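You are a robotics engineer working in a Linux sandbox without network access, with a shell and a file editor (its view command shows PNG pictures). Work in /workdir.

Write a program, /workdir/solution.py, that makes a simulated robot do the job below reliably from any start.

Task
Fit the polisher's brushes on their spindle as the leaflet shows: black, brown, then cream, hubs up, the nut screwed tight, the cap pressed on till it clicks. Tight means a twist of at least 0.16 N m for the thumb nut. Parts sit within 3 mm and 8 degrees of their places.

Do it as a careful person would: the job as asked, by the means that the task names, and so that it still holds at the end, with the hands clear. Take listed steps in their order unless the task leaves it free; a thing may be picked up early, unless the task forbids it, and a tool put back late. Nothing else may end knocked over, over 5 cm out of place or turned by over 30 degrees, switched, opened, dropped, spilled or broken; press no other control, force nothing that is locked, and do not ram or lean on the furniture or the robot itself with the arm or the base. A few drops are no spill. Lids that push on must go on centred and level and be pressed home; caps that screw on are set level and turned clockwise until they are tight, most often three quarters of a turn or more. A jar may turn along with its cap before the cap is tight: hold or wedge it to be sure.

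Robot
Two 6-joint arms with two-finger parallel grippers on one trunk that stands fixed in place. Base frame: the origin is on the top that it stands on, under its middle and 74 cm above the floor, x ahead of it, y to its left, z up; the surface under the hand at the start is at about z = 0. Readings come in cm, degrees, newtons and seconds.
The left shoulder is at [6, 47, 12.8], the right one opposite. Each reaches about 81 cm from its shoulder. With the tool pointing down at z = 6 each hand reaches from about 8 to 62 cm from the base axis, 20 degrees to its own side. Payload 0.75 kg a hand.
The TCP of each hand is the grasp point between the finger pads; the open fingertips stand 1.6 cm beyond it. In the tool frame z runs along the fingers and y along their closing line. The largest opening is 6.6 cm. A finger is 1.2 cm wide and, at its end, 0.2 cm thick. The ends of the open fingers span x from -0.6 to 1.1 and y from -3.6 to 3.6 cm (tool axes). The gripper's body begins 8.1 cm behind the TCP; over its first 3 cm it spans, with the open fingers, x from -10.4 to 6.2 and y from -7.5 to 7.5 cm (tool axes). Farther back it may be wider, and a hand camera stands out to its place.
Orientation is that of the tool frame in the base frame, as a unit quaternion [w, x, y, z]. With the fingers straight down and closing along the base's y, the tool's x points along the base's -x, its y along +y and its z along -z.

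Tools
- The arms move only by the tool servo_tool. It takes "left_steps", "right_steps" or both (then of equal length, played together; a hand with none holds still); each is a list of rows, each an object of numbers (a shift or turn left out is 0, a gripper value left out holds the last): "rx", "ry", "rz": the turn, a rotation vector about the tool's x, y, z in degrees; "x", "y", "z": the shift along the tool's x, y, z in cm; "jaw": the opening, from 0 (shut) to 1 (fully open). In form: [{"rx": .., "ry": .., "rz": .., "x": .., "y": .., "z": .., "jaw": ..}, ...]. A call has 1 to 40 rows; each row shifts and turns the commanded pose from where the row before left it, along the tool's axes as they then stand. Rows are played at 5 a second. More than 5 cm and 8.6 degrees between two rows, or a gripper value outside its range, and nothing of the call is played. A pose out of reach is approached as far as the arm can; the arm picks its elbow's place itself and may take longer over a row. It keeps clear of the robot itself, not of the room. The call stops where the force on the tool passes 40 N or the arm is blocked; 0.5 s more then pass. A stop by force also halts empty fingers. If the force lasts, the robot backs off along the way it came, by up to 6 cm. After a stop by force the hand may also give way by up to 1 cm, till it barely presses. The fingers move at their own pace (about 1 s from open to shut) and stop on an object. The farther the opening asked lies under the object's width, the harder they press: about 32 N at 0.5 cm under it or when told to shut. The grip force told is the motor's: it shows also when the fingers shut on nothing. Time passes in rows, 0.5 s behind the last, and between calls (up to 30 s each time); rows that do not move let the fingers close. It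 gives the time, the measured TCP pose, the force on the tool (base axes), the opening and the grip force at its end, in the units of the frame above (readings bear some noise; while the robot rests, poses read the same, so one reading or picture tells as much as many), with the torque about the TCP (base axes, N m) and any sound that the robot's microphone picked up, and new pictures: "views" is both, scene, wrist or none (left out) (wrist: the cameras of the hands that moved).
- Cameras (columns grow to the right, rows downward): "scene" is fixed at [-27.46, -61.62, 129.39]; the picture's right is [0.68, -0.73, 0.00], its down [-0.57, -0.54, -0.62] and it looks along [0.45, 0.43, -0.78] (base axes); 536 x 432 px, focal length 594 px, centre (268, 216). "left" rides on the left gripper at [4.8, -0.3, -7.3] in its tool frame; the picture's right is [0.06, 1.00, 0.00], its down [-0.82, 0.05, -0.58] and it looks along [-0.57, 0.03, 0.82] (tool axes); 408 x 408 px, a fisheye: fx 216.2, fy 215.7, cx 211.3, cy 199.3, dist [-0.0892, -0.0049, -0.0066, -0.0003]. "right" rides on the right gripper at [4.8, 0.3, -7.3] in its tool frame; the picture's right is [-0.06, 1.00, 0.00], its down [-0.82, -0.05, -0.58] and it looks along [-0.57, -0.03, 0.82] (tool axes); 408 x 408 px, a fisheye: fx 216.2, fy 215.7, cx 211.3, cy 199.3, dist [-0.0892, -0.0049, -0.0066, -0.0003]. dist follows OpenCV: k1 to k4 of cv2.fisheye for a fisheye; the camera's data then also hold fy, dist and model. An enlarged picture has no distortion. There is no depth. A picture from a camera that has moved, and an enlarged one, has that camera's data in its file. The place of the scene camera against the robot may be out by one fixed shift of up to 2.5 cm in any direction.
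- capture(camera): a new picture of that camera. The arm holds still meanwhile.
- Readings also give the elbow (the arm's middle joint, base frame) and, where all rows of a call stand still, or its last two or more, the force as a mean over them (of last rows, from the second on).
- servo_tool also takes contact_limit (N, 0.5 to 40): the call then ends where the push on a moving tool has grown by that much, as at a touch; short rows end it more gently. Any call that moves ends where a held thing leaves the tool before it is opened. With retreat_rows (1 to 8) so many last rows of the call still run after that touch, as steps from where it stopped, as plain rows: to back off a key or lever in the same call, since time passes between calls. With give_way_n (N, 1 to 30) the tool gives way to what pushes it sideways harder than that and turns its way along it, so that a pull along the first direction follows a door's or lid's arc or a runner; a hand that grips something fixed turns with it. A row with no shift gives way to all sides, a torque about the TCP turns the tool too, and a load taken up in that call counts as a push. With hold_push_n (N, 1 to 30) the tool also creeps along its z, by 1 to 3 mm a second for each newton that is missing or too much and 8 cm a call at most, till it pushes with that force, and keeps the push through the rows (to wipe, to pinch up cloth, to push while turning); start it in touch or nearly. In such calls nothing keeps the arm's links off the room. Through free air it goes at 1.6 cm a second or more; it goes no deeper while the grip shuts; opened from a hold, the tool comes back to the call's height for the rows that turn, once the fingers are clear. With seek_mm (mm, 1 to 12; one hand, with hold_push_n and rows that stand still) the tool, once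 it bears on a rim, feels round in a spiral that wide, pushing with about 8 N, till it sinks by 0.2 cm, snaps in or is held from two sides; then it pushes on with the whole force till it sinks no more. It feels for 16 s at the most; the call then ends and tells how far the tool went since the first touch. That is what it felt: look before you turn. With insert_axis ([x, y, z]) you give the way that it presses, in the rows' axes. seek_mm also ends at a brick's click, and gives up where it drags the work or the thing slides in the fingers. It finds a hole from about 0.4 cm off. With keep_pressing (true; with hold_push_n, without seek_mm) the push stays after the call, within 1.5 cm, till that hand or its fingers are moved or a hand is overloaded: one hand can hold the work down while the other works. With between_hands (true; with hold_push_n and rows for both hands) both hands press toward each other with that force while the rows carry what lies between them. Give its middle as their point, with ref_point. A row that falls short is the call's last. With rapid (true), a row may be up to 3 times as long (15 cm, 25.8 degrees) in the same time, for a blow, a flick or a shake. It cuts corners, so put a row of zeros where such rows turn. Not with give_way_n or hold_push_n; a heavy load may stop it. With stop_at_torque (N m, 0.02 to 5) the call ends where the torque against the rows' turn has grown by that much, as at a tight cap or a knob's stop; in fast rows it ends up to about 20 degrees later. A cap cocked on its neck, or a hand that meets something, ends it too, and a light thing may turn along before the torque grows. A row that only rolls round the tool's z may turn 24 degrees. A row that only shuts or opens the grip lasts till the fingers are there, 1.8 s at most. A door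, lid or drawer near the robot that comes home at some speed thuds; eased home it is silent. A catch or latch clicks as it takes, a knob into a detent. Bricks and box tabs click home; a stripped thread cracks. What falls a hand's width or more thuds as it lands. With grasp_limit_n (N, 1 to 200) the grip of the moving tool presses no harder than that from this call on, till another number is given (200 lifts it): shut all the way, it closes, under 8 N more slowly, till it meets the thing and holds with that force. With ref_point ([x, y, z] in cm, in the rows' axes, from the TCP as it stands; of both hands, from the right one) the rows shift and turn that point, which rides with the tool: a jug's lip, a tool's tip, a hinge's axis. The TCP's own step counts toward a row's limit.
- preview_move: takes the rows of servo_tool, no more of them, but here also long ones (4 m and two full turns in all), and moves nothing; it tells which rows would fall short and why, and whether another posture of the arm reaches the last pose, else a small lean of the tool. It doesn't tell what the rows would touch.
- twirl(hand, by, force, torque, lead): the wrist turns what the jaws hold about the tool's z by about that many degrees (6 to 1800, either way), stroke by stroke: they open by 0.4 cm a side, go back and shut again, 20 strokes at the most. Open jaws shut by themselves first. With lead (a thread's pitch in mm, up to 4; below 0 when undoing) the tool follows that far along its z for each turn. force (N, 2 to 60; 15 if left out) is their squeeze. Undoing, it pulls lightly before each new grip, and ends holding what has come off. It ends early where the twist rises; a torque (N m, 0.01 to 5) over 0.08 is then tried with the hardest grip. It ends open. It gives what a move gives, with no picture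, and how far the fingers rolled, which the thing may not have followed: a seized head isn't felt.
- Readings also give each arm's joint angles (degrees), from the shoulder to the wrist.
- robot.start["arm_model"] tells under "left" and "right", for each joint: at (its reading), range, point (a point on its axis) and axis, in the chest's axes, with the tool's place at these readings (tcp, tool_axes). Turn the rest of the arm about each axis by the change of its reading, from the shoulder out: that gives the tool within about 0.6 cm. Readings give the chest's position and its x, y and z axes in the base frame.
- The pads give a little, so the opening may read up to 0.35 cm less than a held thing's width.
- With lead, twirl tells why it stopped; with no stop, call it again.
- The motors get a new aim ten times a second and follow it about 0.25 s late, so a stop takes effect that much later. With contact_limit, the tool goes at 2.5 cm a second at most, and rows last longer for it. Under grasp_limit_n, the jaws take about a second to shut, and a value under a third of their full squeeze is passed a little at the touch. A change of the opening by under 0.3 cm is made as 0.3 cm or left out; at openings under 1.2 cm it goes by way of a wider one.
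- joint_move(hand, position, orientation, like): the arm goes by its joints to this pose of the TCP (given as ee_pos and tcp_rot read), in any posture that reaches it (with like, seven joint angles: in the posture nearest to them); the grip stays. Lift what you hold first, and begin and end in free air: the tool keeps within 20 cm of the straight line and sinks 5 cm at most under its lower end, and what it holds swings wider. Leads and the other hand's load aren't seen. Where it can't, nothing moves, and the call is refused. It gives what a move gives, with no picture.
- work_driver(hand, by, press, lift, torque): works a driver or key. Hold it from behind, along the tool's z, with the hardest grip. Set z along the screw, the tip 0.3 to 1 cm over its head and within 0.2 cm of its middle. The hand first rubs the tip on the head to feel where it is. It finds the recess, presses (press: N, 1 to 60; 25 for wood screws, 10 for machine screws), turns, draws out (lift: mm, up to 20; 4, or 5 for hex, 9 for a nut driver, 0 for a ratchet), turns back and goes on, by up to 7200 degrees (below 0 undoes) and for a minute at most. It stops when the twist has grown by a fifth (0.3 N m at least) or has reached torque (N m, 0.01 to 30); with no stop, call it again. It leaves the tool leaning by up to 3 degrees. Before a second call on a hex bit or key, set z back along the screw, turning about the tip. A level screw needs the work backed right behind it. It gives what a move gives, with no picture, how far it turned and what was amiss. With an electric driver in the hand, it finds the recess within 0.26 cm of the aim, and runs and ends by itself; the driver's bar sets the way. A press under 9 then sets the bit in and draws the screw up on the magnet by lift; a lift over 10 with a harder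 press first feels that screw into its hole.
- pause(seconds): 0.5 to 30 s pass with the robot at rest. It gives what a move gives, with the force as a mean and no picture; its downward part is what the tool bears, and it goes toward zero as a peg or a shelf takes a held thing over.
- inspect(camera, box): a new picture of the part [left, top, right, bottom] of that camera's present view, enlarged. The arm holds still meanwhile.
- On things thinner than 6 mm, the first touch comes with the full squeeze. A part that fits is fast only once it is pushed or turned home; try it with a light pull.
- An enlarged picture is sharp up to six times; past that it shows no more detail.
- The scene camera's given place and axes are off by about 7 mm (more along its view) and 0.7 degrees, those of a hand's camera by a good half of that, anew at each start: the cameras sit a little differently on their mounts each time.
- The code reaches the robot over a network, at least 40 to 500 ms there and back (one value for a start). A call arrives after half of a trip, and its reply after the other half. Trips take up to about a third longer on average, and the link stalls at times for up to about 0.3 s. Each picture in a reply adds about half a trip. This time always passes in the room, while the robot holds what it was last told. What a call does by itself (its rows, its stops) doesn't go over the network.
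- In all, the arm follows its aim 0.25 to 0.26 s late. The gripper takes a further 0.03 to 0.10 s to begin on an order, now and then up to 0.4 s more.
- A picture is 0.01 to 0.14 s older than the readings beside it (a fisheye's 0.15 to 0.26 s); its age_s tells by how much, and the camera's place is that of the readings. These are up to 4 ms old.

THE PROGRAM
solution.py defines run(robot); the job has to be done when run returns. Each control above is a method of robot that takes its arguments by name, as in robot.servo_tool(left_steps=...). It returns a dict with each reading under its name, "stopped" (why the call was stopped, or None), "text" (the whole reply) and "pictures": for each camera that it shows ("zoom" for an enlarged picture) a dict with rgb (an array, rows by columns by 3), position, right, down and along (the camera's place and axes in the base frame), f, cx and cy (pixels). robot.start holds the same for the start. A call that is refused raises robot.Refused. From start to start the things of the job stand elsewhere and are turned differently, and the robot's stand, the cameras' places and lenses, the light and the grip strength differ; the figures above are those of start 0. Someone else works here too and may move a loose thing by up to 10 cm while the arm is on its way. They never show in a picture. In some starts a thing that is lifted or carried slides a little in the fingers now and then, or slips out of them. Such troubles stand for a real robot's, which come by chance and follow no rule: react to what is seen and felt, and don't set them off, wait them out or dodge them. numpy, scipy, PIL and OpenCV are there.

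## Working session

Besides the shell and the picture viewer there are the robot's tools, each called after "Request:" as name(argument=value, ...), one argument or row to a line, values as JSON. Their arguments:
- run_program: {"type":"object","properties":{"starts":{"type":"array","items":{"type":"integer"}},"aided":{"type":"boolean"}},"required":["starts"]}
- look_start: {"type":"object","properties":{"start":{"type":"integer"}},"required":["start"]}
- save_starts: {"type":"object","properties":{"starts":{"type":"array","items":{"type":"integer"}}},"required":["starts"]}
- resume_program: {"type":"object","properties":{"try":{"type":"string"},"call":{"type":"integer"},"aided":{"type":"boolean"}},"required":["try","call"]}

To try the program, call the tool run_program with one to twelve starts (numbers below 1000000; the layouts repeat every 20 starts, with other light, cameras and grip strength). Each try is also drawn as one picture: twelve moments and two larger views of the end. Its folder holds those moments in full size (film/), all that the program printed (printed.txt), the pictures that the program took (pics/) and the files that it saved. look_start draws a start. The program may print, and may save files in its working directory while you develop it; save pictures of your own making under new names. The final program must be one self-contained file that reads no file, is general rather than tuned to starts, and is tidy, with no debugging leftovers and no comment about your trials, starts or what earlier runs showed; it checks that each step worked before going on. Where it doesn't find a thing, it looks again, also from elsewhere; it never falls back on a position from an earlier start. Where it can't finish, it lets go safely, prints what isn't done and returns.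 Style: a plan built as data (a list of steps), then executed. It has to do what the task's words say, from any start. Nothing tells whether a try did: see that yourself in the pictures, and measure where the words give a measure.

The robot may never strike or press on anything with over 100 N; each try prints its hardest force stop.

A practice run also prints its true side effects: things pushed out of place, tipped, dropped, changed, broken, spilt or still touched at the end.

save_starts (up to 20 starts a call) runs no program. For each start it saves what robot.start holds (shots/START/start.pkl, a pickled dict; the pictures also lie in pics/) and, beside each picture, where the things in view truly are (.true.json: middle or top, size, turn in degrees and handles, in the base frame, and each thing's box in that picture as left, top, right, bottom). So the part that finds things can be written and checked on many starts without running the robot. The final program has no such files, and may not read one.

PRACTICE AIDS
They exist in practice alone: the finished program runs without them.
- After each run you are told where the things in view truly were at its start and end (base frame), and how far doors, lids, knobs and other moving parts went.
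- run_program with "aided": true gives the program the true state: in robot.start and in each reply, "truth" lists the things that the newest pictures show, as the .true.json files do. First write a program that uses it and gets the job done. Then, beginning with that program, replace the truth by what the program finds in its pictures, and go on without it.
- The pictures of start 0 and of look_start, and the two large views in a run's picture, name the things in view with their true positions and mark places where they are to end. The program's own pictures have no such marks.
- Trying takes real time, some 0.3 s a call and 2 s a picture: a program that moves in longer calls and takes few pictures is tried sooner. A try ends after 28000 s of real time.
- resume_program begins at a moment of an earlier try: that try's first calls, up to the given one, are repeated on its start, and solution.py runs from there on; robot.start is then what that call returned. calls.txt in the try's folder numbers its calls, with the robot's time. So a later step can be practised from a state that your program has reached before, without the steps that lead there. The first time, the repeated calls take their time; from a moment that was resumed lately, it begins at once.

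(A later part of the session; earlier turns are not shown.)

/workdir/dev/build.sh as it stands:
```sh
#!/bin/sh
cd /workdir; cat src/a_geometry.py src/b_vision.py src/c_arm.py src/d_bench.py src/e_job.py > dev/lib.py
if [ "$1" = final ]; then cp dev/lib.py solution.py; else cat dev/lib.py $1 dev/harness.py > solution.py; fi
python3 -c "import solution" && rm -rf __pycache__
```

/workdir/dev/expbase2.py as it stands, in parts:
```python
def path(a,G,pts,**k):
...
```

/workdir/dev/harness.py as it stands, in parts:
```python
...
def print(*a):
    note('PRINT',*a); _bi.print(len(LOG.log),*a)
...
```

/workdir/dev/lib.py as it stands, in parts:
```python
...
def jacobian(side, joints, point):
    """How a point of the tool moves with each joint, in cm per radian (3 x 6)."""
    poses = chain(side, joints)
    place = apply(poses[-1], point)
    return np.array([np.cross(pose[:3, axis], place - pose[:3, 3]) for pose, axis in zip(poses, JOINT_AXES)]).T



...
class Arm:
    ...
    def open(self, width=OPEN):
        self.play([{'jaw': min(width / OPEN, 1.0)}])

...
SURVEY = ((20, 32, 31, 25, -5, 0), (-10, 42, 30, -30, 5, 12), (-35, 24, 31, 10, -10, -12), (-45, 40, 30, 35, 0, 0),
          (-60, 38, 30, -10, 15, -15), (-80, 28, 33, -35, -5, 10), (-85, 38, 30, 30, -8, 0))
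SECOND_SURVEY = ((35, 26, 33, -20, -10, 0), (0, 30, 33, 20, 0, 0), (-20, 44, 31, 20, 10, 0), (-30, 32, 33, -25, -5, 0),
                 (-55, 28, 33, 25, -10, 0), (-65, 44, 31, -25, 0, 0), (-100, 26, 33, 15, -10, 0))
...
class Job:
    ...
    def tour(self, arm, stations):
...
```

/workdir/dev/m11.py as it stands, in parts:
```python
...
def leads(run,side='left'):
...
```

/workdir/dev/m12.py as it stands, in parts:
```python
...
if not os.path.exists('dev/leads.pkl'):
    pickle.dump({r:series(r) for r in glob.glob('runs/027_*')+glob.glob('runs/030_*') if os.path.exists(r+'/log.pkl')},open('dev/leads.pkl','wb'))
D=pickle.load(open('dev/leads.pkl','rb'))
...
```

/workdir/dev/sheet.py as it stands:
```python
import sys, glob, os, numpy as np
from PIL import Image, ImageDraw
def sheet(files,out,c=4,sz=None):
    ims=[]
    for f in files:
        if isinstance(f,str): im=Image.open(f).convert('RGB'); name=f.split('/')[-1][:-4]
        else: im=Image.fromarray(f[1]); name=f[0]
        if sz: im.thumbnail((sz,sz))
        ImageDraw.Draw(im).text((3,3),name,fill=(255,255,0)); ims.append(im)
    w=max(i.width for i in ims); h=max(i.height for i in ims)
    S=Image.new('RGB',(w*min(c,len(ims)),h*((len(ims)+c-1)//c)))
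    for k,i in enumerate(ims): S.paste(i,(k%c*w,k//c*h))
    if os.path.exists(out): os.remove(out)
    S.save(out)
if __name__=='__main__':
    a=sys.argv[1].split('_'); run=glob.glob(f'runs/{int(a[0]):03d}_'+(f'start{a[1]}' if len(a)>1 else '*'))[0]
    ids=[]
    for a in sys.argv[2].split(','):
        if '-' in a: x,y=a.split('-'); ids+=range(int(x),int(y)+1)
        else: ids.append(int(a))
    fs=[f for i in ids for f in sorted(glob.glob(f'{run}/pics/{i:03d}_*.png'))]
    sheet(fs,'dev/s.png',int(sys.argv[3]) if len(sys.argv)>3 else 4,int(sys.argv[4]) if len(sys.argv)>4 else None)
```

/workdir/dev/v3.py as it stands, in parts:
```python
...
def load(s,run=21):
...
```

```bash
cd /workdir; cat > dev/m14.py <<'EOF'
import sys,pickle,numpy as np
sys.path.insert(0,'dev')
from lib import *
np.set_printoptions(precision=2,suppress=True,linewidth=200)
D=pickle.load(open('dev/leads.pkl','rb'))
mid=np.array([[-.25,-1.6,-.95,-.3,-.28,-.3],[.25,-.2,-.08,.3,.15,.3]])
run=sys.argv[1]
for s in D['runs/'+run]:
    if s and np.all(s[1][[1,2]]!=0) and int(sys.argv[2])<=s[0]<=int(sys.argv[3]):
        i,d,l,q,n=s
        dq=np.where(d==0,0,l-mid[(d>0).astype(int),range(6)]); dq[[3,5]]=0
        print(i,n,d[[1,2,4]],l[[1,2,4]],jacobian('left',np.radians(q),(0,0,0))@np.radians(dq),q[:3].round())
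EOF
python3 dev/m14.py 030_start104 120 260; python3 dev/m14.py 030_start109 500 700
```

```text
123 13 [-1.  1. -1.] [-1.06 -0.17 -0.36] [ 0.01 -0.22 -0.3 ] [-55.  -8.  97.]
127 10 [ 1. -1.  1.] [ 0.27 -1.19  0.27] [ 0.1  -0.13 -0.19] [-55.  -7.  84.]
129 18 [ 1.  1. -1.] [-0.03 -0.29  0.06] [ 0.24  0.12 -0.03] [-76.  20.  95.]
139 10 [ 1. -1.  1.] [ 0.04 -1.04  0.16] [ 0.02 -0.09 -0.15] [-76.  18.  54.]
162 5 [-1. -1.  1.] [-0.96 -0.54 -0.22] [ 0.01  0.05 -0.62] [-50. -14. 121.]
166 13 [-1.  1. -1.] [-1.06  0.22 -0.62] [ 0.16 -0.04 -0.52] [-51.  -8.  97.]
170 10 [ 1. -1.  1.] [ 0.16 -0.95  0.23] [ 0.06 -0.07 -0.26] [-51.  -7.  84.]
175 5 [ 1. -1. -1.] [-0.27 -0.67 -0.69] [-0.2  -0.16 -0.04] [-60.  45.  55.]
176 4 [ 1.  1. -1.] [ 0.07 -0.79  0.08] [ 0.09 -0.13  0.12] [-60.  46.  58.]
177 3 [ 1. -1.  1.] [-0.26 -0.76 -0.24] [ 0.01 -0.05  0.  ] [-60.  46.  57.]
184 22 [-1.  1. -1.] [-1.08  0.16 -0.64] [ 0.05 -0.2  -0.46] [-53. -12.  97.]
204 5 [-1. -1.  1.] [-0.87 -0.71 -0.36] [-0.06 -0.19 -0.56] [-42. -11. 118.]
208 16 [-1.  1. -1.] [-1.11  0.35 -0.99] [ 0.21 -0.09 -0.52] [-53.  -8.  97.]
212 10 [ 1. -1.  1.] [-0.28 -0.09 -0.59] [ 0.02 -0.03 -0.4 ] [-53.  -7.  83.]
214 21 [ 1.  1. -1.] [ 0.54  0.16 -0.93] [ 0.01  0.03 -0.53] [-17.  -6. 129.]
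223 10 [ 1. -1.  1.] [-0.01 -0.16 -0.6 ] [ 0.14 -0.03 -0.52] [-18. -13.  92.]
244 5 [-1. -1.  1.] [-0.8  -0.46 -0.56] [-0.02 -0.12 -0.73] [-43. -13. 117.]
252 10 [ 1. -1.  1.] [-0.22 -0.15 -0.33] [-0.01  0.   -0.44] [-57.  -6.  83.]
254 26 [ 1.  1. -1.] [ 0.31 -0.08 -0.67] [ 0.1  -0.28 -0.29] [ -1.  -3. 122.]
257 5 [ 1. -1. -1.] [ 0.29 -0.53 -1.04] [-0.07 -0.02 -0.49] [ -1.   5. 120.]
258 4 [ 1.  1. -1.] [ 0.46  0.17 -1.5 ] [ 0.12 -0.05 -0.44] [ -1.   8. 121.]
260 4 [ 1.  1. -1.] [ 0.52 -0.06 -0.96] [ 0.08 -0.03 -0.44] [ -2.   9. 122.]
512 10 [ 1. -1.  1.] [-0.3  -0.6  -0.38] [ 0.2   0.   -0.06] [-62.  37.  31.]
529 4 [ 1. -1.  1.] [ 2.1  -4.35  2.07] [-0.03 -0.21 -0.58] [-62.  41.  16.]
531 10 [-1.  1.  1.] [-0.7  -0.29  0.77] [ 0.06 -0.12 -0.72] [-62.  20.  46.]
533 16 [-1.  1. -1.] [-0.89 -0.15  0.2 ] [-0.22 -0.19 -0.7 ] [-58.  21.  58.]
537 10 [-1. -1.  1.] [-0.38 -1.72  0.84] [ 0.15 -0.24 -0.74] [-58.  21.  46.]
539 22 [ 1.  1. -1.] [ 0.37  0.15 -0.2 ] [-0.35 -0.32 -0.51] [-17.  -6. 130.]
542 5 [ 1. -1. -1.] [ 0.43 -0.47 -0.32] [-0.26  0.32 -0.7 ] [-20.   3. 128.]
568 5 [-1. -1.  1.] [-0.71 -0.84  0.23] [ 0.08 -0.13 -0.9 ] [-57.  12.  73.]
570 10 [ 1. -1.  1.] [ 0.8  -1.03  0.42] [ 0.14 -0.22 -0.89] [-57.  14.  59.]
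572 15 [-1.  1. -1.] [-0.85 -0.09 -0.02] [ 0.13 -0.01 -0.73] [-63.  26.  52.]
574 6 [ 1. -1.  1.] [ 1.05 -1.52  0.8 ] [ 0.14 -0.05 -0.9 ] [-63.  36.  36.]
575 6 [-1.  1. -1.] [-1.11  0.16 -0.23] [-0.    0.   -0.61] [-63.  34.  46.]
582 25 [ 1. -1.  1.] [ 0.45 -0.25  0.05] [ 0.06  0.07 -1.01] [-63.  34.  45.]
588 24 [ 1. -1.  1.] [ 0.71 -0.79  0.43] [ 0.1   0.07 -0.97] [-63.  34.  46.]
596 26 [ 1. -1.  1.] [ 0.25 -0.02 -0.01] [ 0.06  0.14 -0.95] [-63.  34.  45.]
604 25 [ 1. -1.  1.] [ 0.01  0.58 -0.56] [ 0.    0.08 -1.02] [-63.  34.  45.]
605 3 [-1.  1.  0.] [-1.17  0.47 -0.15] [-0.03  0.06 -0.72] [-63.  34.  46.]
612 23 [ 1. -1.  1.] [ 0.65 -0.6   0.34] [ 0.09  0.08 -1.02] [-64.  33.  46.]
613 3 [ 1. -1.  1.] [ 0.26  0.22 -0.26] [-0.03  0.05 -1.08] [-64.  34.  45.]
614 3 [-1.  1.  0.] [-1.07  0.08  0.05] [ 0.02 -0.03 -0.59] [-64.  34.  46.]
620 24 [ 1. -1.  1.] [ 0.6  -0.44  0.35] [ 0.04  0.11 -1.06] [-63.  34.  46.]
623 3 [ 1. -1.  1.] [ 0.46 -0.07  0.09] [-0.04  0.08 -1.13] [-64.  34.  45.]
628 30 [ 1. -1.  1.] [ 0.66 -0.58  0.53] [-0.08  0.06 -1.04] [-63.  34.  46.]
629 3 [ 1. -1.  1.] [-0.04  0.61 -0.34] [-0.07  0.15 -1.01] [-63.  34.  45.]
636 24 [ 1. -1.  1.] [ 0.48 -0.37  0.3 ] [-0.05  0.08 -0.98] [-63.  34.  46.]
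642 24 [ 1. -1.  1.] [ 0.38 -0.35  0.47] [-0.03  0.18 -0.91] [-64.  34.  46.]
644 3 [-1.  1.  0.] [-1.36  0.54  0.39] [-0.05  0.1  -0.58] [-63.  34.  46.]
649 26 [ 1. -1.  1.] [ 0.74 -1.07  1.06] [-0.06  0.14 -0.87] [-63.  33.  47.]
650 3 [ 1. -1.  1.] [ 0.63 -0.81  0.71] [-0.05  0.1  -0.89] [-63.  34.  46.]
657 24 [ 1. -1.  1.] [ 0.79 -1.28  1.14] [-0.06  0.11 -0.81] [-63.  34.  46.]
658 3 [ 1. -1.  1.] [ 0.63 -1.02  1.13] [-0.09  0.18 -0.81] [-63.  34.  46.]
664 29 [ 1. -1.  1.] [ 0.92 -1.58  1.28] [-0.06  0.06 -0.76] [-63.  33.  46.]
665 3 [ 1. -1.  1.] [ 0.83 -1.37  1.12] [-0.04  0.08 -0.79] [-64.  34.  46.]
670 27 [ 1. -1.  1.] [ 0.92 -1.54  1.32] [-0.05  0.09 -0.79] [-63.  34.  46.]
676 26 [ 1. -1.  1.] [ 0.97 -1.82  1.41] [ 0.01  0.08 -0.68] [-63.  34.  46.]
689 10 [-1.  1.  1.] [-0.76 -0.16  0.49] [ 0.07 -0.16 -0.67] [-63.  20.  46.]
690 34 [-1.  1. -1.] [ 0.04 -1.17  0.45] [ 0.84 -0.72 -0.22] [ 22. -19.  89.]
```

```bash
cd /workdir; python3 - <<'EOF'
import numpy as np,cv2,sys
sys.path.insert(0,'dev')
from sheet import sheet
from PIL import Image
out=[]
for n in ('010_left','097_left','092_left','017_left'):
    im=np.array(Image.open(f'runs/030_start102/pics/{n}.png').convert('RGB'))
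    r,g,b=np.moveaxis(np.log(im+8.),-1,0)
    out.append((n,im))
    v=np.clip((r-g+.15)/.2*255,0,255).astype(np.uint8)
    c=cv2.applyColorMap(v,cv2.COLORMAP_JET)[...,::-1].copy(); 
    out.append(('r-g -.15...05',c))
    m=im.copy(); m[im[...,1]>=250]=(255,0,0); m[(im[...,0]>=245)&(im[...,1]>=250)]=(0,0,255); out.append(('G>=250 red; +R>=245 blue',m))
sheet(out,'dev/s.png',6,272)
EOF
```

```text
(no output)
```

View /workdir/dev/s.png

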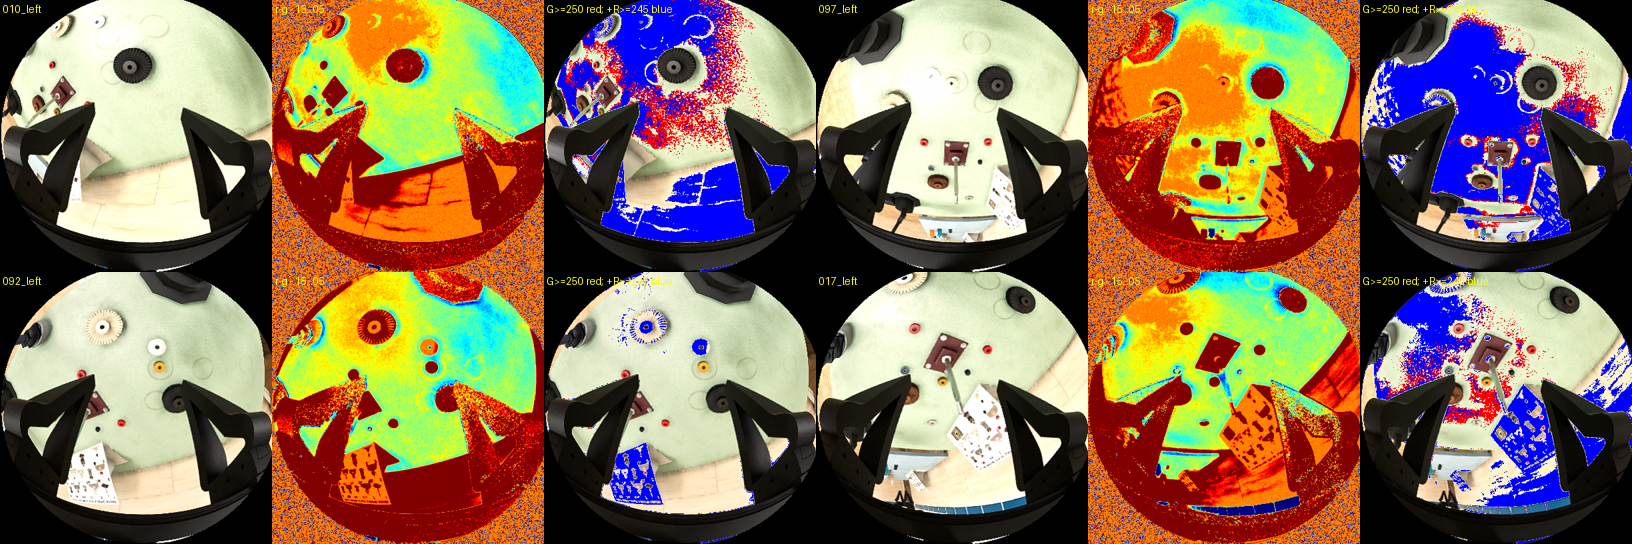

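Request:
save_starts(
  starts=[200,201,202,203,204,205,206,207,208,209,210,211,212,213,214,215,216,217,218,219],
)

```text
shots/200: start.pkl, pics/000_scene.true.json, pics/000_right.true.json, pics/000_left.true.json
shots/201: start.pkl, pics/000_scene.true.json, pics/000_right.true.json, pics/000_left.true.json
shots/202: start.pkl, pics/000_scene.true.json, pics/000_right.true.json, pics/000_left.true.json
shots/203: start.pkl, pics/000_scene.true.json, pics/000_right.true.json, pics/000_left.true.json
shots/204: start.pkl, pics/000_scene.true.json, pics/000_right.true.json, pics/000_left.true.json
shots/205: start.pkl, pics/000_scene.true.json, pics/000_right.true.json, pics/000_left.true.json
shots/206: start.pkl, pics/000_scene.true.json, pics/000_right.true.json, pics/000_left.true.json
shots/207: start.pkl, pics/000_scene.true.json, pics/000_right.true.json, pics/000_left.true.json
shots/208: start.pkl, pics/000_scene.true.json, pics/000_right.true.json, pics/000_left.true.json
shots/209: start.pkl, pics/000_scene.true.json, pics/000_right.true.json, pics/000_left.true.json
shots/210: start.pkl, pics/000_scene.true.json, pics/000_right.true.json, pics/000_left.true.json
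shots/211: start.pkl, pics/000_scene.true.json, pics/000_right.true.json, pics/000_left.true.json
shots/212: start.pkl, pics/000_scene.true.json, pics/000_right.true.json, pics/000_left.true.json
shots/213: start.pkl, pics/000_scene.true.json, pics/000_right.true.json, pics/000_left.true.json
shots/214: start.pkl, pics/000_scene.true.json, pics/000_right.true.json, pics/000_left.true.json
shots/215: start.pkl, pics/000_scene.true.json, pics/000_right.true.json, pics/000_left.true.json
shots/216: start.pkl, pics/000_scene.true.json, pics/000_right.true.json, pics/000_left.true.json
shots/217: start.pkl, pics/000_scene.true.json, pics/000_right.true.json, pics/000_left.true.json
shots/218: start.pkl, pics/000_scene.true.json, pics/000_right.true.json, pics/000_left.true.json
shots/219: start.pkl, pics/000_scene.true.json, pics/000_right.true.json, pics/000_left.true.json
```

Request:
save_starts(
  starts=[220,221,222,223,224,225,226,227,228,229,230,231,232,233,234,235,236,237,238,239],
)

```text
shots/220: start.pkl, pics/000_scene.true.json, pics/000_right.true.json, pics/000_left.true.json
shots/221: start.pkl, pics/000_scene.true.json, pics/000_right.true.json, pics/000_left.true.json
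shots/222: start.pkl, pics/000_scene.true.json, pics/000_right.true.json, pics/000_left.true.json
shots/223: start.pkl, pics/000_scene.true.json, pics/000_right.true.json, pics/000_left.true.json
shots/224: start.pkl, pics/000_scene.true.json, pics/000_right.true.json, pics/000_left.true.json
shots/225: start.pkl, pics/000_scene.true.json, pics/000_right.true.json, pics/000_left.true.json
shots/226: start.pkl, pics/000_scene.true.json, pics/000_right.true.json, pics/000_left.true.json
shots/227: start.pkl, pics/000_scene.true.json, pics/000_right.true.json, pics/000_left.true.json
shots/228: start.pkl, pics/000_scene.true.json, pics/000_right.true.json, pics/000_left.true.json
shots/229: start.pkl, pics/000_scene.true.json, pics/000_right.true.json, pics/000_left.true.json
shots/230: start.pkl, pics/000_scene.true.json, pics/000_right.true.json, pics/000_left.true.json
shots/231: start.pkl, pics/000_scene.true.json, pics/000_right.true.json, pics/000_left.true.json
shots/232: start.pkl, pics/000_scene.true.json, pics/000_right.true.json, pics/000_left.true.json
shots/233: start.pkl, pics/000_scene.true.json, pics/000_right.true.json, pics/000_left.true.json
shots/234: start.pkl, pics/000_scene.true.json, pics/000_right.true.json, pics/000_left.true.json
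shots/235: start.pkl, pics/000_scene.true.json, pics/000_right.true.json, pics/000_left.true.json
shots/236: start.pkl, pics/000_scene.true.json, pics/000_right.true.json, pics/000_left.true.json
shots/237: start.pkl, pics/000_scene.true.json, pics/000_right.true.json, pics/000_left.true.json
shots/238: start.pkl, pics/000_scene.true.json, pics/000_right.true.json, pics/000_left.true.json
shots/239: start.pkl, pics/000_scene.true.json, pics/000_right.true.json, pics/000_left.true.json
```

```bash
cd /workdir; cat > dev/m15.py <<'EOF'
import sys,glob,pickle,numpy as np,json
from PIL import Image
sys.path.insert(0,'dev')
from lib import *
R=[]
for d in sorted(glob.glob('shots/*'))+glob.glob('runs/030_*'):
    for side in ('left','right'):
        try: im=np.array(Image.open(f'{d}/pics/000_{side}.png').convert('RGB')); j=json.load(open(f'{d}/pics/000_{side}.json'))
        except Exception as e: continue
        p=im[30:140,120:290].reshape(-1,3).astype(float); l=np.log(p+8)
        rg,gb=l[:,0]-l[:,1],l[:,1]-l[:,2]
        R.append((d.split('/')[1].replace('030_start',''),side[0],np.median(p[:,1]),np.median(rg),np.median(gb),(p[:,1]>=250).mean(),np.median(abs(np.diff(rg)))))
f=lambda r:f'{r[0]}{r[1]} G{r[2]:.0f} rg{r[3]:.3f} gb{r[4]:.2f} clip{r[5]:.2f} n{r[6]:.3f}'
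print(len(R))
for k,name in ((2,'G'),(3,'rg'),(4,'gb'),(6,'noise')):
    S=sorted(R,key=lambda r:r[k]); print(name,'low:',' | '.join(map(f,S[:4]))); print(name,'high:',' | '.join(map(f,S[::-1][:8])))
print([f(r) for r in R if r[0]=='102'])
EOF
python3 dev/m15.py
```

```text
144
G low: 220l G153 rg-0.134 gb0.12 clip0.00 n0.005 | 13l G157 rg-0.101 gb0.10 clip0.00 n0.005 | 107l G162 rg-0.069 gb0.13 clip0.00 n0.006 | 216r G164 rg0.011 gb0.25 clip0.00 n0.006
G high: 4l G251 rg-0.084 gb0.10 clip0.55 n0.004 | 16r G243 rg-0.074 gb0.12 clip0.38 n0.004 | 229r G241 rg-0.056 gb0.15 clip0.19 n0.005 | 102l G239 rg-0.037 gb0.15 clip0.16 n0.004 | 16l G235 rg-0.097 gb0.13 clip0.07 n0.003 | 201r G232 rg-0.094 gb0.11 clip0.03 n0.004 | 226r G231 rg-0.120 gb0.06 clip0.00 n0.005 | 208r G230 rg-0.132 gb0.08 clip0.00 n0.003
rg low: 236l G202 rg-0.182 gb0.05 clip0.00 n0.004 | 103r G174 rg-0.158 gb0.13 clip0.00 n0.005 | 222r G220 rg-0.157 gb0.08 clip0.00 n0.004 | 234r G195 rg-0.156 gb0.09 clip0.00 n0.003
rg high: 216r G164 rg0.011 gb0.25 clip0.00 n0.006 | 215r G208 rg-0.013 gb0.22 clip0.02 n0.004 | 3r G205 rg-0.024 gb0.20 clip0.00 n0.004 | 228r G209 rg-0.032 gb0.15 clip0.00 n0.004 | 209r G203 rg-0.033 gb0.19 clip0.00 n0.005 | 223l G183 rg-0.035 gb0.18 clip0.00 n0.005 | 102l G239 rg-0.037 gb0.15 clip0.16 n0.004 | 106r G199 rg-0.038 gb0.16 clip0.00 n0.005
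gb low: 207r G201 rg-0.131 gb0.05 clip0.00 n0.007 | 236l G202 rg-0.182 gb0.05 clip0.00 n0.004 | 226r G231 rg-0.120 gb0.06 clip0.00 n0.005 | 108r G193 rg-0.154 gb0.06 clip0.00 n0.005
gb high: 216r G164 rg0.011 gb0.25 clip0.00 n0.006 | 218r G194 rg-0.046 gb0.24 clip0.00 n0.006 | 215r G208 rg-0.013 gb0.22 clip0.02 n0.004 | 15r G183 rg-0.042 gb0.22 clip0.00 n0.006 | 211r G174 rg-0.057 gb0.21 clip0.00 n0.005 | 3r G205 rg-0.024 gb0.20 clip0.00 n0.004 | 211l G198 rg-0.084 gb0.20 clip0.00 n0.005 | 0r G190 rg-0.081 gb0.19 clip0.00 n0.006
noise low: 108l G212 rg-0.121 gb0.07 clip0.00 n0.003 | 212l G197 rg-0.132 gb0.15 clip0.00 n0.003 | 217l G222 rg-0.120 gb0.10 clip0.03 n0.003 | 208r G230 rg-0.132 gb0.08 clip0.00 n0.003
noise high: 207r G201 rg-0.131 gb0.05 clip0.00 n0.007 | 9l G200 rg-0.126 gb0.15 clip0.01 n0.007 | 12l G171 rg-0.129 gb0.10 clip0.00 n0.007 | 17r G201 rg-0.100 gb0.15 clip0.00 n0.007 | 236r G206 rg-0.130 gb0.10 clip0.00 n0.007 | 226l G194 rg-0.127 gb0.06 clip0.00 n0.007 | 200r G183 rg-0.074 gb0.11 clip0.00 n0.007 | 221l G192 rg-0.126 gb0.13 clip0.00 n0.007
['102l G239 rg-0.037 gb0.15 clip0.16 n0.004', '102r G228 rg-0.129 gb0.07 clip0.01 n0.004']
```

```bash
cd /workdir; ls dev; cat dev/m9.py | head -40; cat runs/030_start102/pics/097_left.json | cut -c1-600; grep -h -A3 'not where\|not in the fingers\|not found' runs/030_start10[456]/notes.txt runs/030_start111/notes.txt | cut -c1-220 | head -40
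```

```text
X.pkl
a1.py
a10.py
a11.py
a12.py
a2.py
a3.py
a4.py
a5.py
a6.py
a7.py
a8.py
a9.py
brushfallen.pkl
build.sh
c.pkl
cal1.pkl
calib0.py
calib1.py
calib2.py
cam.py
exp1.py
exp10.py
exp11.py
exp2.py
exp3.py
exp4.py
exp5.py
exp6.py
exp7.py
exp8.py
exp9.py
expbase.py
expbase2.py
harness.py
kin.py
leads.pkl
lib.py
lib0.py
m1.py
m10.py
m11.py
m12.py
m13.py
m14.py
m15.py
m2.py
m3.py
m4.py
m5.py
m6.py
m7.py
m8.py
m9.py
m_left_0.png
m_left_10.png
m_right_0.png
m_right_10.png
m_scene_0.png
m_scene_12.png
m_scene_18.png
m_scene_6.png
mont.py
obs.pkl
ov.py
s.png
s1.png
s2.png
sheet.py
st.py
st2.py
sum.py
t1.py
t_face.py
truth.py
v0.py
v1.py
v2.py
v3.py
v4.py
v5.py
v6.py
x_absent.py
x_drop.py
x_resume.py
x_slip.py
x_tmp.py
# per-class qualities of all fallen fits of a run
exec(open('dev/ov.py').read().split("if __name__=='__main__':\n    ims")[0])
import re
src=open('dev/lib.py').read(); i=src.index('def fit_fallen'); j=src.index('\n\n\n',i) if '\n\n\n' in src[i:] else None
f=src[i:src.index('# ------',i)].replace("    return max([results[0]]","    global CL; CL=[max([q for p,q in results if abs(tilt_of(p)-t)<5] or [0]) for t in (0,90,180)]+[max(q for p,q in leaning)]\n    return max([results[0]]"); exec(f)
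for s in eval(sys.argv[2]):
    for n in notes(int(sys.argv[1]),s,['fallen'],sys.argv[3].split(',') if len(sys.argv)>3 else None):
        k=n['k']; t0=time.time(); P,q=fit_fallen(n['views'],k,n['guess'],n['reach']); c=apply(P,k.height/2*UP)
        T=[t for t in n['truth'] if k.name.split()[-1] in t['name'] and (k is FLANGE)==('flange' in t['name'])]
        T=min(T,key=lambda t:np.linalg.norm(np.array(t['centre'])-c)) if T else None
        print(s,n['call'],k.name,'tilt',round(tilt_of(P)),'q %.2f'%q,np.array(CL),T and (np.array(T['centre'])-c,T['tilt']),'t %.0f'%(time.time()-t0))
{"position": [32.33, 40.39, 39.86], "right": [0.9992, 0.0406, 0.0015], "down": [0.0326, -0.8219, 0.5688], "along": [0.0242, -0.5682, -0.8226], "f": 216.2, "cx": 211.3, "cy": 199.3, "fy": 215.7, "dist": [-0.0892, -0.0049, -0.0066, -0.0003], "model": "fisheye", "age_s": 0.215}
[298] PRINT Mishap: the flange is not where it was.
[310]   strangers 3 [(array([ 40.68, -14.69]), np.float64(2.3), ['flange']), (array([54.96,  5.88]), np.float64(3.7), ['flange'])]
[320]   fallen flange [ 40.68 -14.69   0.  ] 2.26 3 -> [ 40.77 -14.39   0.45] tilt 0.0 head 0 q 0.7 ([39.9, -14.8, 0.5], 115.0, 0)
[324]   height flange 17.1 -> 17.37 q 0.05 ([30.8, 16.0, 3.5], -31.0, 0)
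--
[127] PRINT Mishap: the flange is not in the fingers.
[139]   strangers 3 [(array([15.77, 14.67]), np.float64(2.3), ['flange'])]
[149]   fallen flange [15.77 14.67  0.  ] 2.27 3 -> [16.04 14.6   0.45] tilt 0.0 head 0 q 0.7 ([15.4, 14.8, 0.5], -38.0, 0)
[152]   height flange 3.0 -> 2.15 q 0.21 ([15.4, 14.8, 0.5], -38.0, 0)
--
[348] PRINT Mishap: the bearing is not where it was.
[360]   strangers 3 [(array([ 26.82, -19.87]), np.float64(1.7), ['bearing']), (array([-1.97,  6.43]), np.float64(3.0), ['bearing']), (array([55.57, -6.91]), np.float64(2.6), ['bearing']), (array([ 58.64, -17.69]), np.flo
[370]   fallen bearing [ 26.82 -19.87   0.  ] 1.68 3 -> [ 27.35 -19.7    0.45] tilt 0.0 head 0 q 0.8 ([27.4, -19.6, 0.5], 57.0, 0)
[374]   height bearing 18.5 -> 17.46 q 0.08 ([27.4, -19.6, 0.5], 57.0, 0)
--
[482] PRINT Mishap: the bearing is not in the fingers.
[495]   strangers 3 [(array([  5.88, -36.28]), np.float64(3.4), ['bearing'])]
[506]   fallen bearing [  5.88 -36.28   0.  ] 3.44 3 -> [  9.22 -36.18   1.71] tilt 82.5 head 91 q 0.44 ([16.1, 2.9, 0.5], -122.0, 0)
[506] tour left 7 ['bearing']
--
[681] PRINT Mishap: the bearing was not found.
[691]   strangers 3 [(array([16.03,  2.5 ]), np.float64(1.3), ['bearing']), (array([16.4 ,  3.78]), np.float64(1.3), ['bearing'])]
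[701]   fallen bearing [16.03  2.5   0.  ] 1.29 3 -> [16.31  3.05  0.45] tilt 0.0 head 0 q 0.71 ([16.1, 2.9, 0.5], -122.0, 0)
[704]   height bearing 18.5 -> 18.49 q 0.06 ([16.1, 2.9, 0.5], -122.0, 0)
```

```bash
cd /workdir; awk -F'[][]' '$2>=464 && $2<=705' runs/030_start111/notes.txt | grep -v fallen | cut -c1-330; sed -n 1,22p dev/ov.py
```

```text
[464]   height flange 17.1 -> 17.05 q 0.62 ([35.8, 11.0, 17.6], -90.0, 0)
[468]   height bearing 18.5 -> 18.12 q 0.07 ([16.3, -0.4, 0.5], -120.0, 0)
[469]   height bearing 19.35 -> 17.11 q 0.15 ([16.3, -0.4, 0.5], -120.0, 0)
[469] ABSENT bearing None
[470] pick bearing left [16.32 -0.15  0.  ] lean 30 slant 30 swing 0 
[475]   close bearing [16.32 -0.15  0.  ] -> [16.34 -0.19 -0.04] tilt 0.0 q 0.71 ([16.3, -0.4, 0.5], -120.0, 0)
[478]     settle 0.08
[479]     settle 0.12
[480]   take 2.81 26.5 in tool [ 0.05 -0.    0.99] [-0.6  0.4  3.8]
[482] PRINT Mishap: the bearing is not in the fingers.
[495]   strangers 3 [(array([  5.88, -36.28]), np.float64(3.4), ['bearing'])]
[506] tour left 7 ['bearing']
[523]   strangers 10 [(array([-9.46, 16.21]), np.float64(1.8), ['bearing']), (array([72.99,  4.74]), np.float64(1.5), ['bearing']), (array([69.62, -0.88]), np.float64(1.1), ['bearing']), (array([-6.91, 19.68]), np.float64(2.6), ['bearing']), (array([  5.62, -36.27]), np.float64(3.1), ['bearing'])]
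[555] tour right 7 ['bearing']
[571]   strangers 17 [(array([61.75, -0.28]), np.float64(2.1), ['bearing']), (array([-9.46, 16.21]), np.float64(1.8), ['bearing']), (array([80.38, -0.49]), np.float64(1.7), ['bearing']), (array([ 82.79, -11.97]), np.float64(1.4), ['bearing']), (array([ 83.15, -25.36]), np.float64(1.2), ['bearing'])]
[616] tour left 7 ['bearing']
[631]   strangers 24 [(array([61.75, -0.28]), np.float64(2.1), ['bearing']), (array([80.38, -0.49]), np.float64(1.7), ['bearing']), (array([-9.46, 16.21]), np.float64(1.8), ['bearing']), (array([ 82.79, -11.97]), np.float64(1.4), ['bearing']), (array([ 83.15, -25.36]), np.float64(1.2), ['bearing'])]
[631] tour right 7 ['bearing']
[648]   strangers 31 [(array([61.75, -0.28]), np.float64(2.1), ['bearing']), (array([63.28, 12.85]), np.float64(3.2), ['bearing']), (array([ 77.49, -24.84]), np.float64(1.7), ['bearing']), (array([-9.46, 16.21]), np.float64(1.8), ['bearing']), (array([ 79.62, -24.25]), np.float64(1.1), ['bearing']), (array([72.22, 14.48]), np.fl
[681] PRINT Mishap: the bearing was not found.
[691]   strangers 3 [(array([16.03,  2.5 ]), np.float64(1.3), ['bearing']), (array([16.4 ,  3.78]), np.float64(1.3), ['bearing'])]
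[704]   height bearing 18.5 -> 18.49 q 0.06 ([16.1, 2.9, 0.5], -122.0, 0)
[705]   height bearing 19.35 -> 17.09 q 0.14 ([16.1, 2.9, 0.5], -122.0, 0)
[705] ABSENT bearing None
import sys,pickle,glob,time; sys.path.insert(0,'dev')
exec(open('dev/lib.py').read())
from sheet import sheet
np.set_printoptions(precision=2,suppress=True,linewidth=200)
KN={k.name:k for k in (*KINDS,TIP)}
def notes(run,s,what=None,kind=None):
    st,log,N=pickle.load(open(f'runs/{run:03d}_start{s}/log.pkl','rb')); out=[]
    for n in N:
        if what and n['what'] not in what or kind and not any(k in n['kind'] for k in kind): continue
        if n['what']=='fallen':
            zs=[r['pictures']['zoom'] for nm,k,r in log[:n['call']] if nm=='inspect'][-len(n['poses']):]; n['views']=[]
            for p,P in zip(zs,n['poses']): v=View(p); v.pose=P; v.rgb=p['rgb']; n['views'].append(v)
            n['k']=KN[n['kind']]; n['s']=s; out.append(n); continue
        if n['what']=='tip':
            zs=[r['pictures']['zoom'] for nm,k,r in log[:n['call']] if nm=='inspect']
            p=min(zs,key=lambda p:np.linalg.norm(np.array(p['along'])-n['pose'][:3,2]))
        else: p=[r['pictures']['zoom'] for nm,k,r in log[:n['call']] if nm=='inspect'][-1]
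        v=View(p); v.pose=n['pose']; v.rgb=p['rgb']; n['view']=v; n['k']=KN[n['kind']]; n['s']=s; n['run']=run; out.append(n)
    return out
def draw(v,sets,gain=None):
    im=v.rgb.astype(float)
    if gain is None: gain=.7
```

```bash
cd /workdir; cat > dev/x_tour.py <<'EOF'

# ---- dev experiment: only take the survey's pictures
def only_tours(job):
    for stations in (SURVEY, SECOND_SURVEY):
        for arm in job.arms:
            job.tour(arm, stations)
    job.robot.capture(camera='scene')
Job.only_tours = only_tours
PLAN = [('tours', Job.only_tours)]
EOF
sh dev/build.sh dev/x_tour.py && echo ok
```

```text
ok
```

Request:
run_program(
  starts=[216,215,229,102,228,209,223,236],
  aided=true,
)

```text
start 216: the program ran to its end; ended at 145 s after 72 calls; force stops 0; side effects: none; picture: runs/033_start216/film.png
truly, at the start (base frame, cm): brush flange middle [15.5, -2.3, 0.5], turned -147.0 degrees; wheel brush middle [40.5, 9.8, 1.8], turned 52.0 degrees; spacer ring middle [32.9, 31.1, 0.6], turned -67.0 degrees; wheel brush middle [44.8, -32.4, 1.8], turned 131.0 degrees; spacer ring middle [39.5, -18.4, 0.6], turned -159.0 degrees; wheel brush middle [45.3, 26.4, 1.8], turned 125.0 degrees; brush flange middle [43.8, -49.5, 0.5], turned 36.0 degrees; ball bearing middle [28.1, -14.5, 0.5], turned 164.0 degrees; thumb nut middle [43.4, -8.5, 0.7], turned -74.0 degrees; end cap middle [34.3, -19.4, 0.8], turned 30.0 degrees
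truly, at the end (base frame, cm): brush flange middle [15.5, -2.3, 0.5], turned -147.0 degrees; wheel brush middle [40.5, 9.8, 1.8], turned 52.0 degrees; spacer ring middle [32.9, 31.1, 0.6], turned -67.0 degrees; wheel brush middle [44.8, -32.4, 1.8], turned 131.0 degrees; spacer ring middle [39.5, -18.4, 0.6], turned -159.0 degrees; wheel brush middle [45.3, 26.4, 1.8], turned 125.0 degrees; brush flange middle [43.8, -49.5, 0.5], turned 36.0 degrees; ball bearing middle [28.1, -14.5, 0.5], turned 164.0 degrees; thumb nut middle [43.4, -8.5, 0.7], turned -74.0 degrees; end cap middle [34.3, -19.4, 0.8], turned 30.0 degrees
68 All steps are done.
cpu 1 calls 72

start 215: the program ran to its end; ended at 128 s after 72 calls; force stops 0; side effects: none; picture: runs/033_start215/film.png
truly, at the start (base frame, cm): brush flange middle [17.2, 19.4, 0.5], turned -100.0 degrees; wheel brush middle [33.3, 36.4, 1.8], turned -117.0 degrees; spacer ring middle [20.3, 46.7, 0.6], turned -7.0 degrees; wheel brush middle [0.8, 13.9, 1.8], turned 71.0 degrees; spacer ring middle [30.0, -21.2, 0.6], turned 85.0 degrees; wheel brush middle [30.8, 63.2, 1.8], turned -57.0 degrees; brush flange middle [31.7, -1.4, 0.5], turned 92.0 degrees; ball bearing middle [35.8, 12.3, 0.5], turned -125.0 degrees; thumb nut middle [5.3, -9.1, 0.7], turned 95.0 degrees; end cap middle [37.6, 25.3, 0.8], turned 42.0 degrees
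truly, at the end (base frame, cm): brush flange middle [17.2, 19.4, 0.5], turned -100.0 degrees; wheel brush middle [33.3, 36.4, 1.8], turned -117.0 degrees; spacer ring middle [20.3, 46.7, 0.6], turned -7.0 degrees; wheel brush middle [0.8, 13.9, 1.8], turned 71.0 degrees; spacer ring middle [30.0, -21.2, 0.6], turned 85.0 degrees; wheel brush middle [30.8, 63.2, 1.8], turned -57.0 degrees; brush flange middle [31.7, -1.4, 0.5], turned 92.0 degrees; ball bearing middle [35.8, 12.3, 0.5], turned -125.0 degrees; thumb nut middle [5.3, -9.1, 0.7], turned 95.0 degrees; end cap middle [37.6, 25.3, 0.8], turned 42.0 degrees
68 All steps are done.
cpu 1 calls 72

start 229: the program ran to its end; ended at 146 s after 72 calls; force stops 0; side effects: none; picture: runs/033_start229/film.png
truly, at the start (base frame, cm): brush flange middle [23.0, -2.1, 0.5], turned 37.0 degrees; wheel brush middle [40.9, 15.7, 1.8], turned -155.0 degrees; spacer ring middle [28.5, 21.8, 0.6], turned 32.0 degrees; wheel brush middle [46.8, -28.0, 1.8], turned -63.0 degrees; spacer ring middle [14.5, 0.0, 0.6], turned 58.0 degrees; wheel brush middle [22.9, 38.4, 1.8], turned 39.0 degrees; brush flange middle [25.3, -28.6, 0.5], turned -89.0 degrees; ball bearing middle [25.5, 12.3, 0.5], turned -23.0 degrees; thumb nut middle [44.1, -12.3, 0.7], turned 8.0 degrees; end cap middle [57.0, 21.3, 0.8], turned 149.0 degrees
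truly, at the end (base frame, cm): brush flange middle [23.0, -2.1, 0.5], turned 37.0 degrees; wheel brush middle [40.9, 15.7, 1.8], turned -155.0 degrees; spacer ring middle [28.5, 21.8, 0.6], turned 32.0 degrees; wheel brush middle [46.8, -28.0, 1.8], turned -63.0 degrees; spacer ring middle [14.5, 0.0, 0.6], turned 58.0 degrees; wheel brush middle [22.9, 38.4, 1.8], turned 39.0 degrees; brush flange middle [25.3, -28.6, 0.5], turned -89.0 degrees; ball bearing middle [25.5, 12.3, 0.5], turned -23.0 degrees; thumb nut middle [44.1, -12.3, 0.7], turned 8.0 degrees; end cap middle [57.0, 21.3, 0.8], turned 149.0 degrees
68 All steps are done.
cpu 1 calls 72

start 102: the program ran to its end; ended at 136 s after 72 calls; force stops 0; side effects: none; picture: runs/033_start102/film.png
truly, at the start (base frame, cm): brush flange middle [26.3, 30.9, 0.5], turned -127.0 degrees; wheel brush middle [44.8, 30.7, 1.8], turned -104.0 degrees; spacer ring middle [23.8, 6.4, 0.6], turned 144.0 degrees; wheel brush middle [28.9, -18.0, 1.8], turned 11.0 degrees; spacer ring middle [47.1, 8.4, 0.6], turned -34.0 degrees; wheel brush middle [14.2, 20.8, 1.8], turned 88.0 degrees; brush flange middle [46.9, -35.7, 0.5], turned -14.0 degrees; ball bearing middle [25.9, -8.1, 0.5], turned 90.0 degrees; thumb nut middle [39.8, -9.0, 0.7], turned 102.0 degrees; end cap middle [46.2, -2.4, 0.8], turned 42.0 degrees
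truly, at the end (base frame, cm): brush flange middle [26.3, 30.9, 0.5], turned -127.0 degrees; wheel brush middle [44.8, 30.7, 1.8], turned -104.0 degrees; spacer ring middle [23.8, 6.4, 0.6], turned 144.0 degrees; wheel brush middle [28.9, -18.0, 1.8], turned 11.0 degrees; spacer ring middle [47.1, 8.4, 0.6], turned -34.0 degrees; wheel brush middle [14.2, 20.8, 1.8], turned 88.0 degrees; brush flange middle [46.9, -35.7, 0.5], turned -14.0 degrees; ball bearing middle [25.9, -8.1, 0.5], turned 90.0 degrees; thumb nut middle [39.8, -9.0, 0.7], turned 102.0 degrees; end cap middle [46.2, -2.4, 0.8], turned 42.0 degrees
68 All steps are done.
cpu 1 calls 72

start 228: the program ran to its end; ended at 144 s after 72 calls; force stops 0; side effects: none; picture: runs/033_start228/film.png
truly, at the start (base frame, cm): brush flange middle [48.2, 5.4, 0.5], turned 94.0 degrees; wheel brush middle [52.9, 23.6, 1.8], turned -14.0 degrees; spacer ring middle [23.5, 9.5, 0.6], turned 70.0 degrees; wheel brush middle [26.1, -28.0, 1.8], turned -33.0 degrees; spacer ring middle [45.0, -1.5, 0.6], turned 171.0 degrees; wheel brush middle [32.8, 20.1, 1.8], turned 111.0 degrees; brush flange middle [22.9, 2.8, 0.5], turned 173.0 degrees; ball bearing middle [34.0, -8.9, 0.5], turned 15.0 degrees; thumb nut middle [20.7, -6.6, 0.7], turned -101.0 degrees; end cap middle [28.1, -10.6, 0.8], turned -41.0 degrees; leaflet middle [62.3, -34.4, 13.3], turned -102.0 degrees
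truly, at the end (base frame, cm): brush flange middle [48.2, 5.4, 0.5], turned 94.0 degrees; wheel brush middle [52.9, 23.6, 1.8], turned -14.0 degrees; spacer ring middle [23.5, 9.5, 0.6], turned 70.0 degrees; wheel brush middle [26.1, -28.0, 1.8], turned -33.0 degrees; spacer ring middle [45.0, -1.5, 0.6], turned 171.0 degrees; wheel brush middle [32.8, 20.1, 1.8], turned 111.0 degrees; brush flange middle [22.9, 2.8, 0.5], turned 173.0 degrees; ball bearing middle [34.0, -8.9, 0.5], turned 15.0 degrees; thumb nut middle [20.7, -6.6, 0.7], turned -101.0 degrees; end cap middle [28.1, -10.6, 0.8], turned -41.0 degrees; leaflet middle [62.3, -34.4, 13.3], turned -102.0 degrees
68 All steps are done.
cpu 1 calls 72

start 209: the program ran to its end; ended at 130 s after 72 calls; force stops 0; side effects: none; picture: runs/033_start209/film.png
truly, at the start (base frame, cm): brush flange middle [23.0, -2.1, 0.5], turned 37.0 degrees; wheel brush middle [40.9, 15.7, 1.8], turned -155.0 degrees; spacer ring middle [28.5, 21.8, 0.6], turned 32.0 degrees; wheel brush middle [46.8, -28.0, 1.8], turned -63.0 degrees; spacer ring middle [14.5, 0.0, 0.6], turned 58.0 degrees; wheel brush middle [22.9, 38.4, 1.8], turned 39.0 degrees; brush flange middle [25.3, -28.6, 0.5], turned -89.0 degrees; ball bearing middle [25.5, 12.3, 0.5], turned -23.0 degrees; thumb nut middle [44.1, -12.3, 0.7], turned 8.0 degrees; end cap middle [57.0, 21.3, 0.8], turned 149.0 degrees
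truly, at the end (base frame, cm): brush flange middle [23.0, -2.1, 0.5], turned 37.0 degrees; wheel brush middle [40.9, 15.7, 1.8], turned -155.0 degrees; spacer ring middle [28.5, 21.8, 0.6], turned 32.0 degrees; wheel brush middle [46.8, -28.0, 1.8], turned -63.0 degrees; spacer ring middle [14.5, 0.0, 0.6], turned 58.0 degrees; wheel brush middle [22.9, 38.4, 1.8], turned 39.0 degrees; brush flange middle [25.3, -28.6, 0.5], turned -89.0 degrees; ball bearing middle [25.5, 12.3, 0.5], turned -23.0 degrees; thumb nut middle [44.1, -12.3, 0.7], turned 8.0 degrees; end cap middle [57.0, 21.3, 0.8], turned 149.0 degrees
68 All steps are done.
cpu 1 calls 72

start 223: the program ran to its end; ended at 149 s after 72 calls; force stops 0; side effects: none; picture: runs/033_start223/film.png
truly, at the start (base frame, cm): brush flange middle [14.9, 29.2, 0.5], turned -46.0 degrees; wheel brush middle [43.6, 30.5, 1.8], turned 117.0 degrees; spacer ring middle [31.0, 33.2, 0.6], turned -11.0 degrees; wheel brush middle [50.3, 3.3, 1.8], turned -52.0 degrees; spacer ring middle [30.6, -30.9, 0.6], turned -26.0 degrees; wheel brush middle [10.2, 14.8, 1.8], turned -65.0 degrees; brush flange middle [32.9, -2.1, 0.5], turned 15.0 degrees; ball bearing middle [28.3, 8.9, 0.5], turned 3.0 degrees; thumb nut middle [18.6, -6.0, 0.7], turned -41.0 degrees; end cap middle [23.6, 2.3, 0.8], turned 179.0 degrees
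truly, at the end (base frame, cm): brush flange middle [14.9, 29.2, 0.5], turned -46.0 degrees; wheel brush middle [43.6, 30.5, 1.8], turned 117.0 degrees; spacer ring middle [31.0, 33.2, 0.6], turned -11.0 degrees; wheel brush middle [50.3, 3.3, 1.8], turned -52.0 degrees; spacer ring middle [30.6, -30.9, 0.6], turned -26.0 degrees; wheel brush middle [10.2, 14.8, 1.8], turned -65.0 degrees; brush flange middle [32.9, -2.1, 0.5], turned 15.0 degrees; ball bearing middle [28.3, 8.9, 0.5], turned 3.0 degrees; thumb nut middle [18.6, -6.0, 0.7], turned -41.0 degrees; end cap middle [23.6, 2.3, 0.8], turned 179.0 degrees
68 All steps are done.
cpu 1 calls 72

start 236: the program ran to its end; ended at 127 s after 72 calls; force stops 0; side effects: none; picture: runs/033_start236/film.png
truly, at the start (base frame, cm): brush flange middle [15.5, -2.3, 0.5], turned -147.0 degrees; wheel brush middle [40.5, 9.8, 1.8], turned 52.0 degrees; spacer ring middle [32.9, 31.1, 0.6], turned -67.0 degrees; wheel brush middle [44.8, -32.4, 1.8], turned 131.0 degrees; spacer ring middle [39.5, -18.4, 0.6], turned -159.0 degrees; wheel brush middle [45.3, 26.4, 1.8], turned 125.0 degrees; brush flange middle [43.8, -49.5, 0.5], turned 36.0 degrees; ball bearing middle [28.1, -14.5, 0.5], turned 164.0 degrees; thumb nut middle [43.4, -8.5, 0.7], turned -74.0 degrees; end cap middle [34.3, -19.4, 0.8], turned 30.0 degrees
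truly, at the end (base frame, cm): brush flange middle [15.5, -2.3, 0.5], turned -147.0 degrees; wheel brush middle [40.5, 9.8, 1.8], turned 52.0 degrees; spacer ring middle [32.9, 31.1, 0.6], turned -67.0 degrees; wheel brush middle [44.8, -32.4, 1.8], turned 131.0 degrees; spacer ring middle [39.5, -18.4, 0.6], turned -159.0 degrees; wheel brush middle [45.3, 26.4, 1.8], turned 125.0 degrees; brush flange middle [43.8, -49.5, 0.5], turned 36.0 degrees; ball bearing middle [28.1, -14.5, 0.5], turned 164.0 degrees; thumb nut middle [43.4, -8.5, 0.7], turned -74.0 degrees; end cap middle [34.3, -19.4, 0.8], turned 30.0 degrees
68 All steps are done.
cpu 1 calls 72
```

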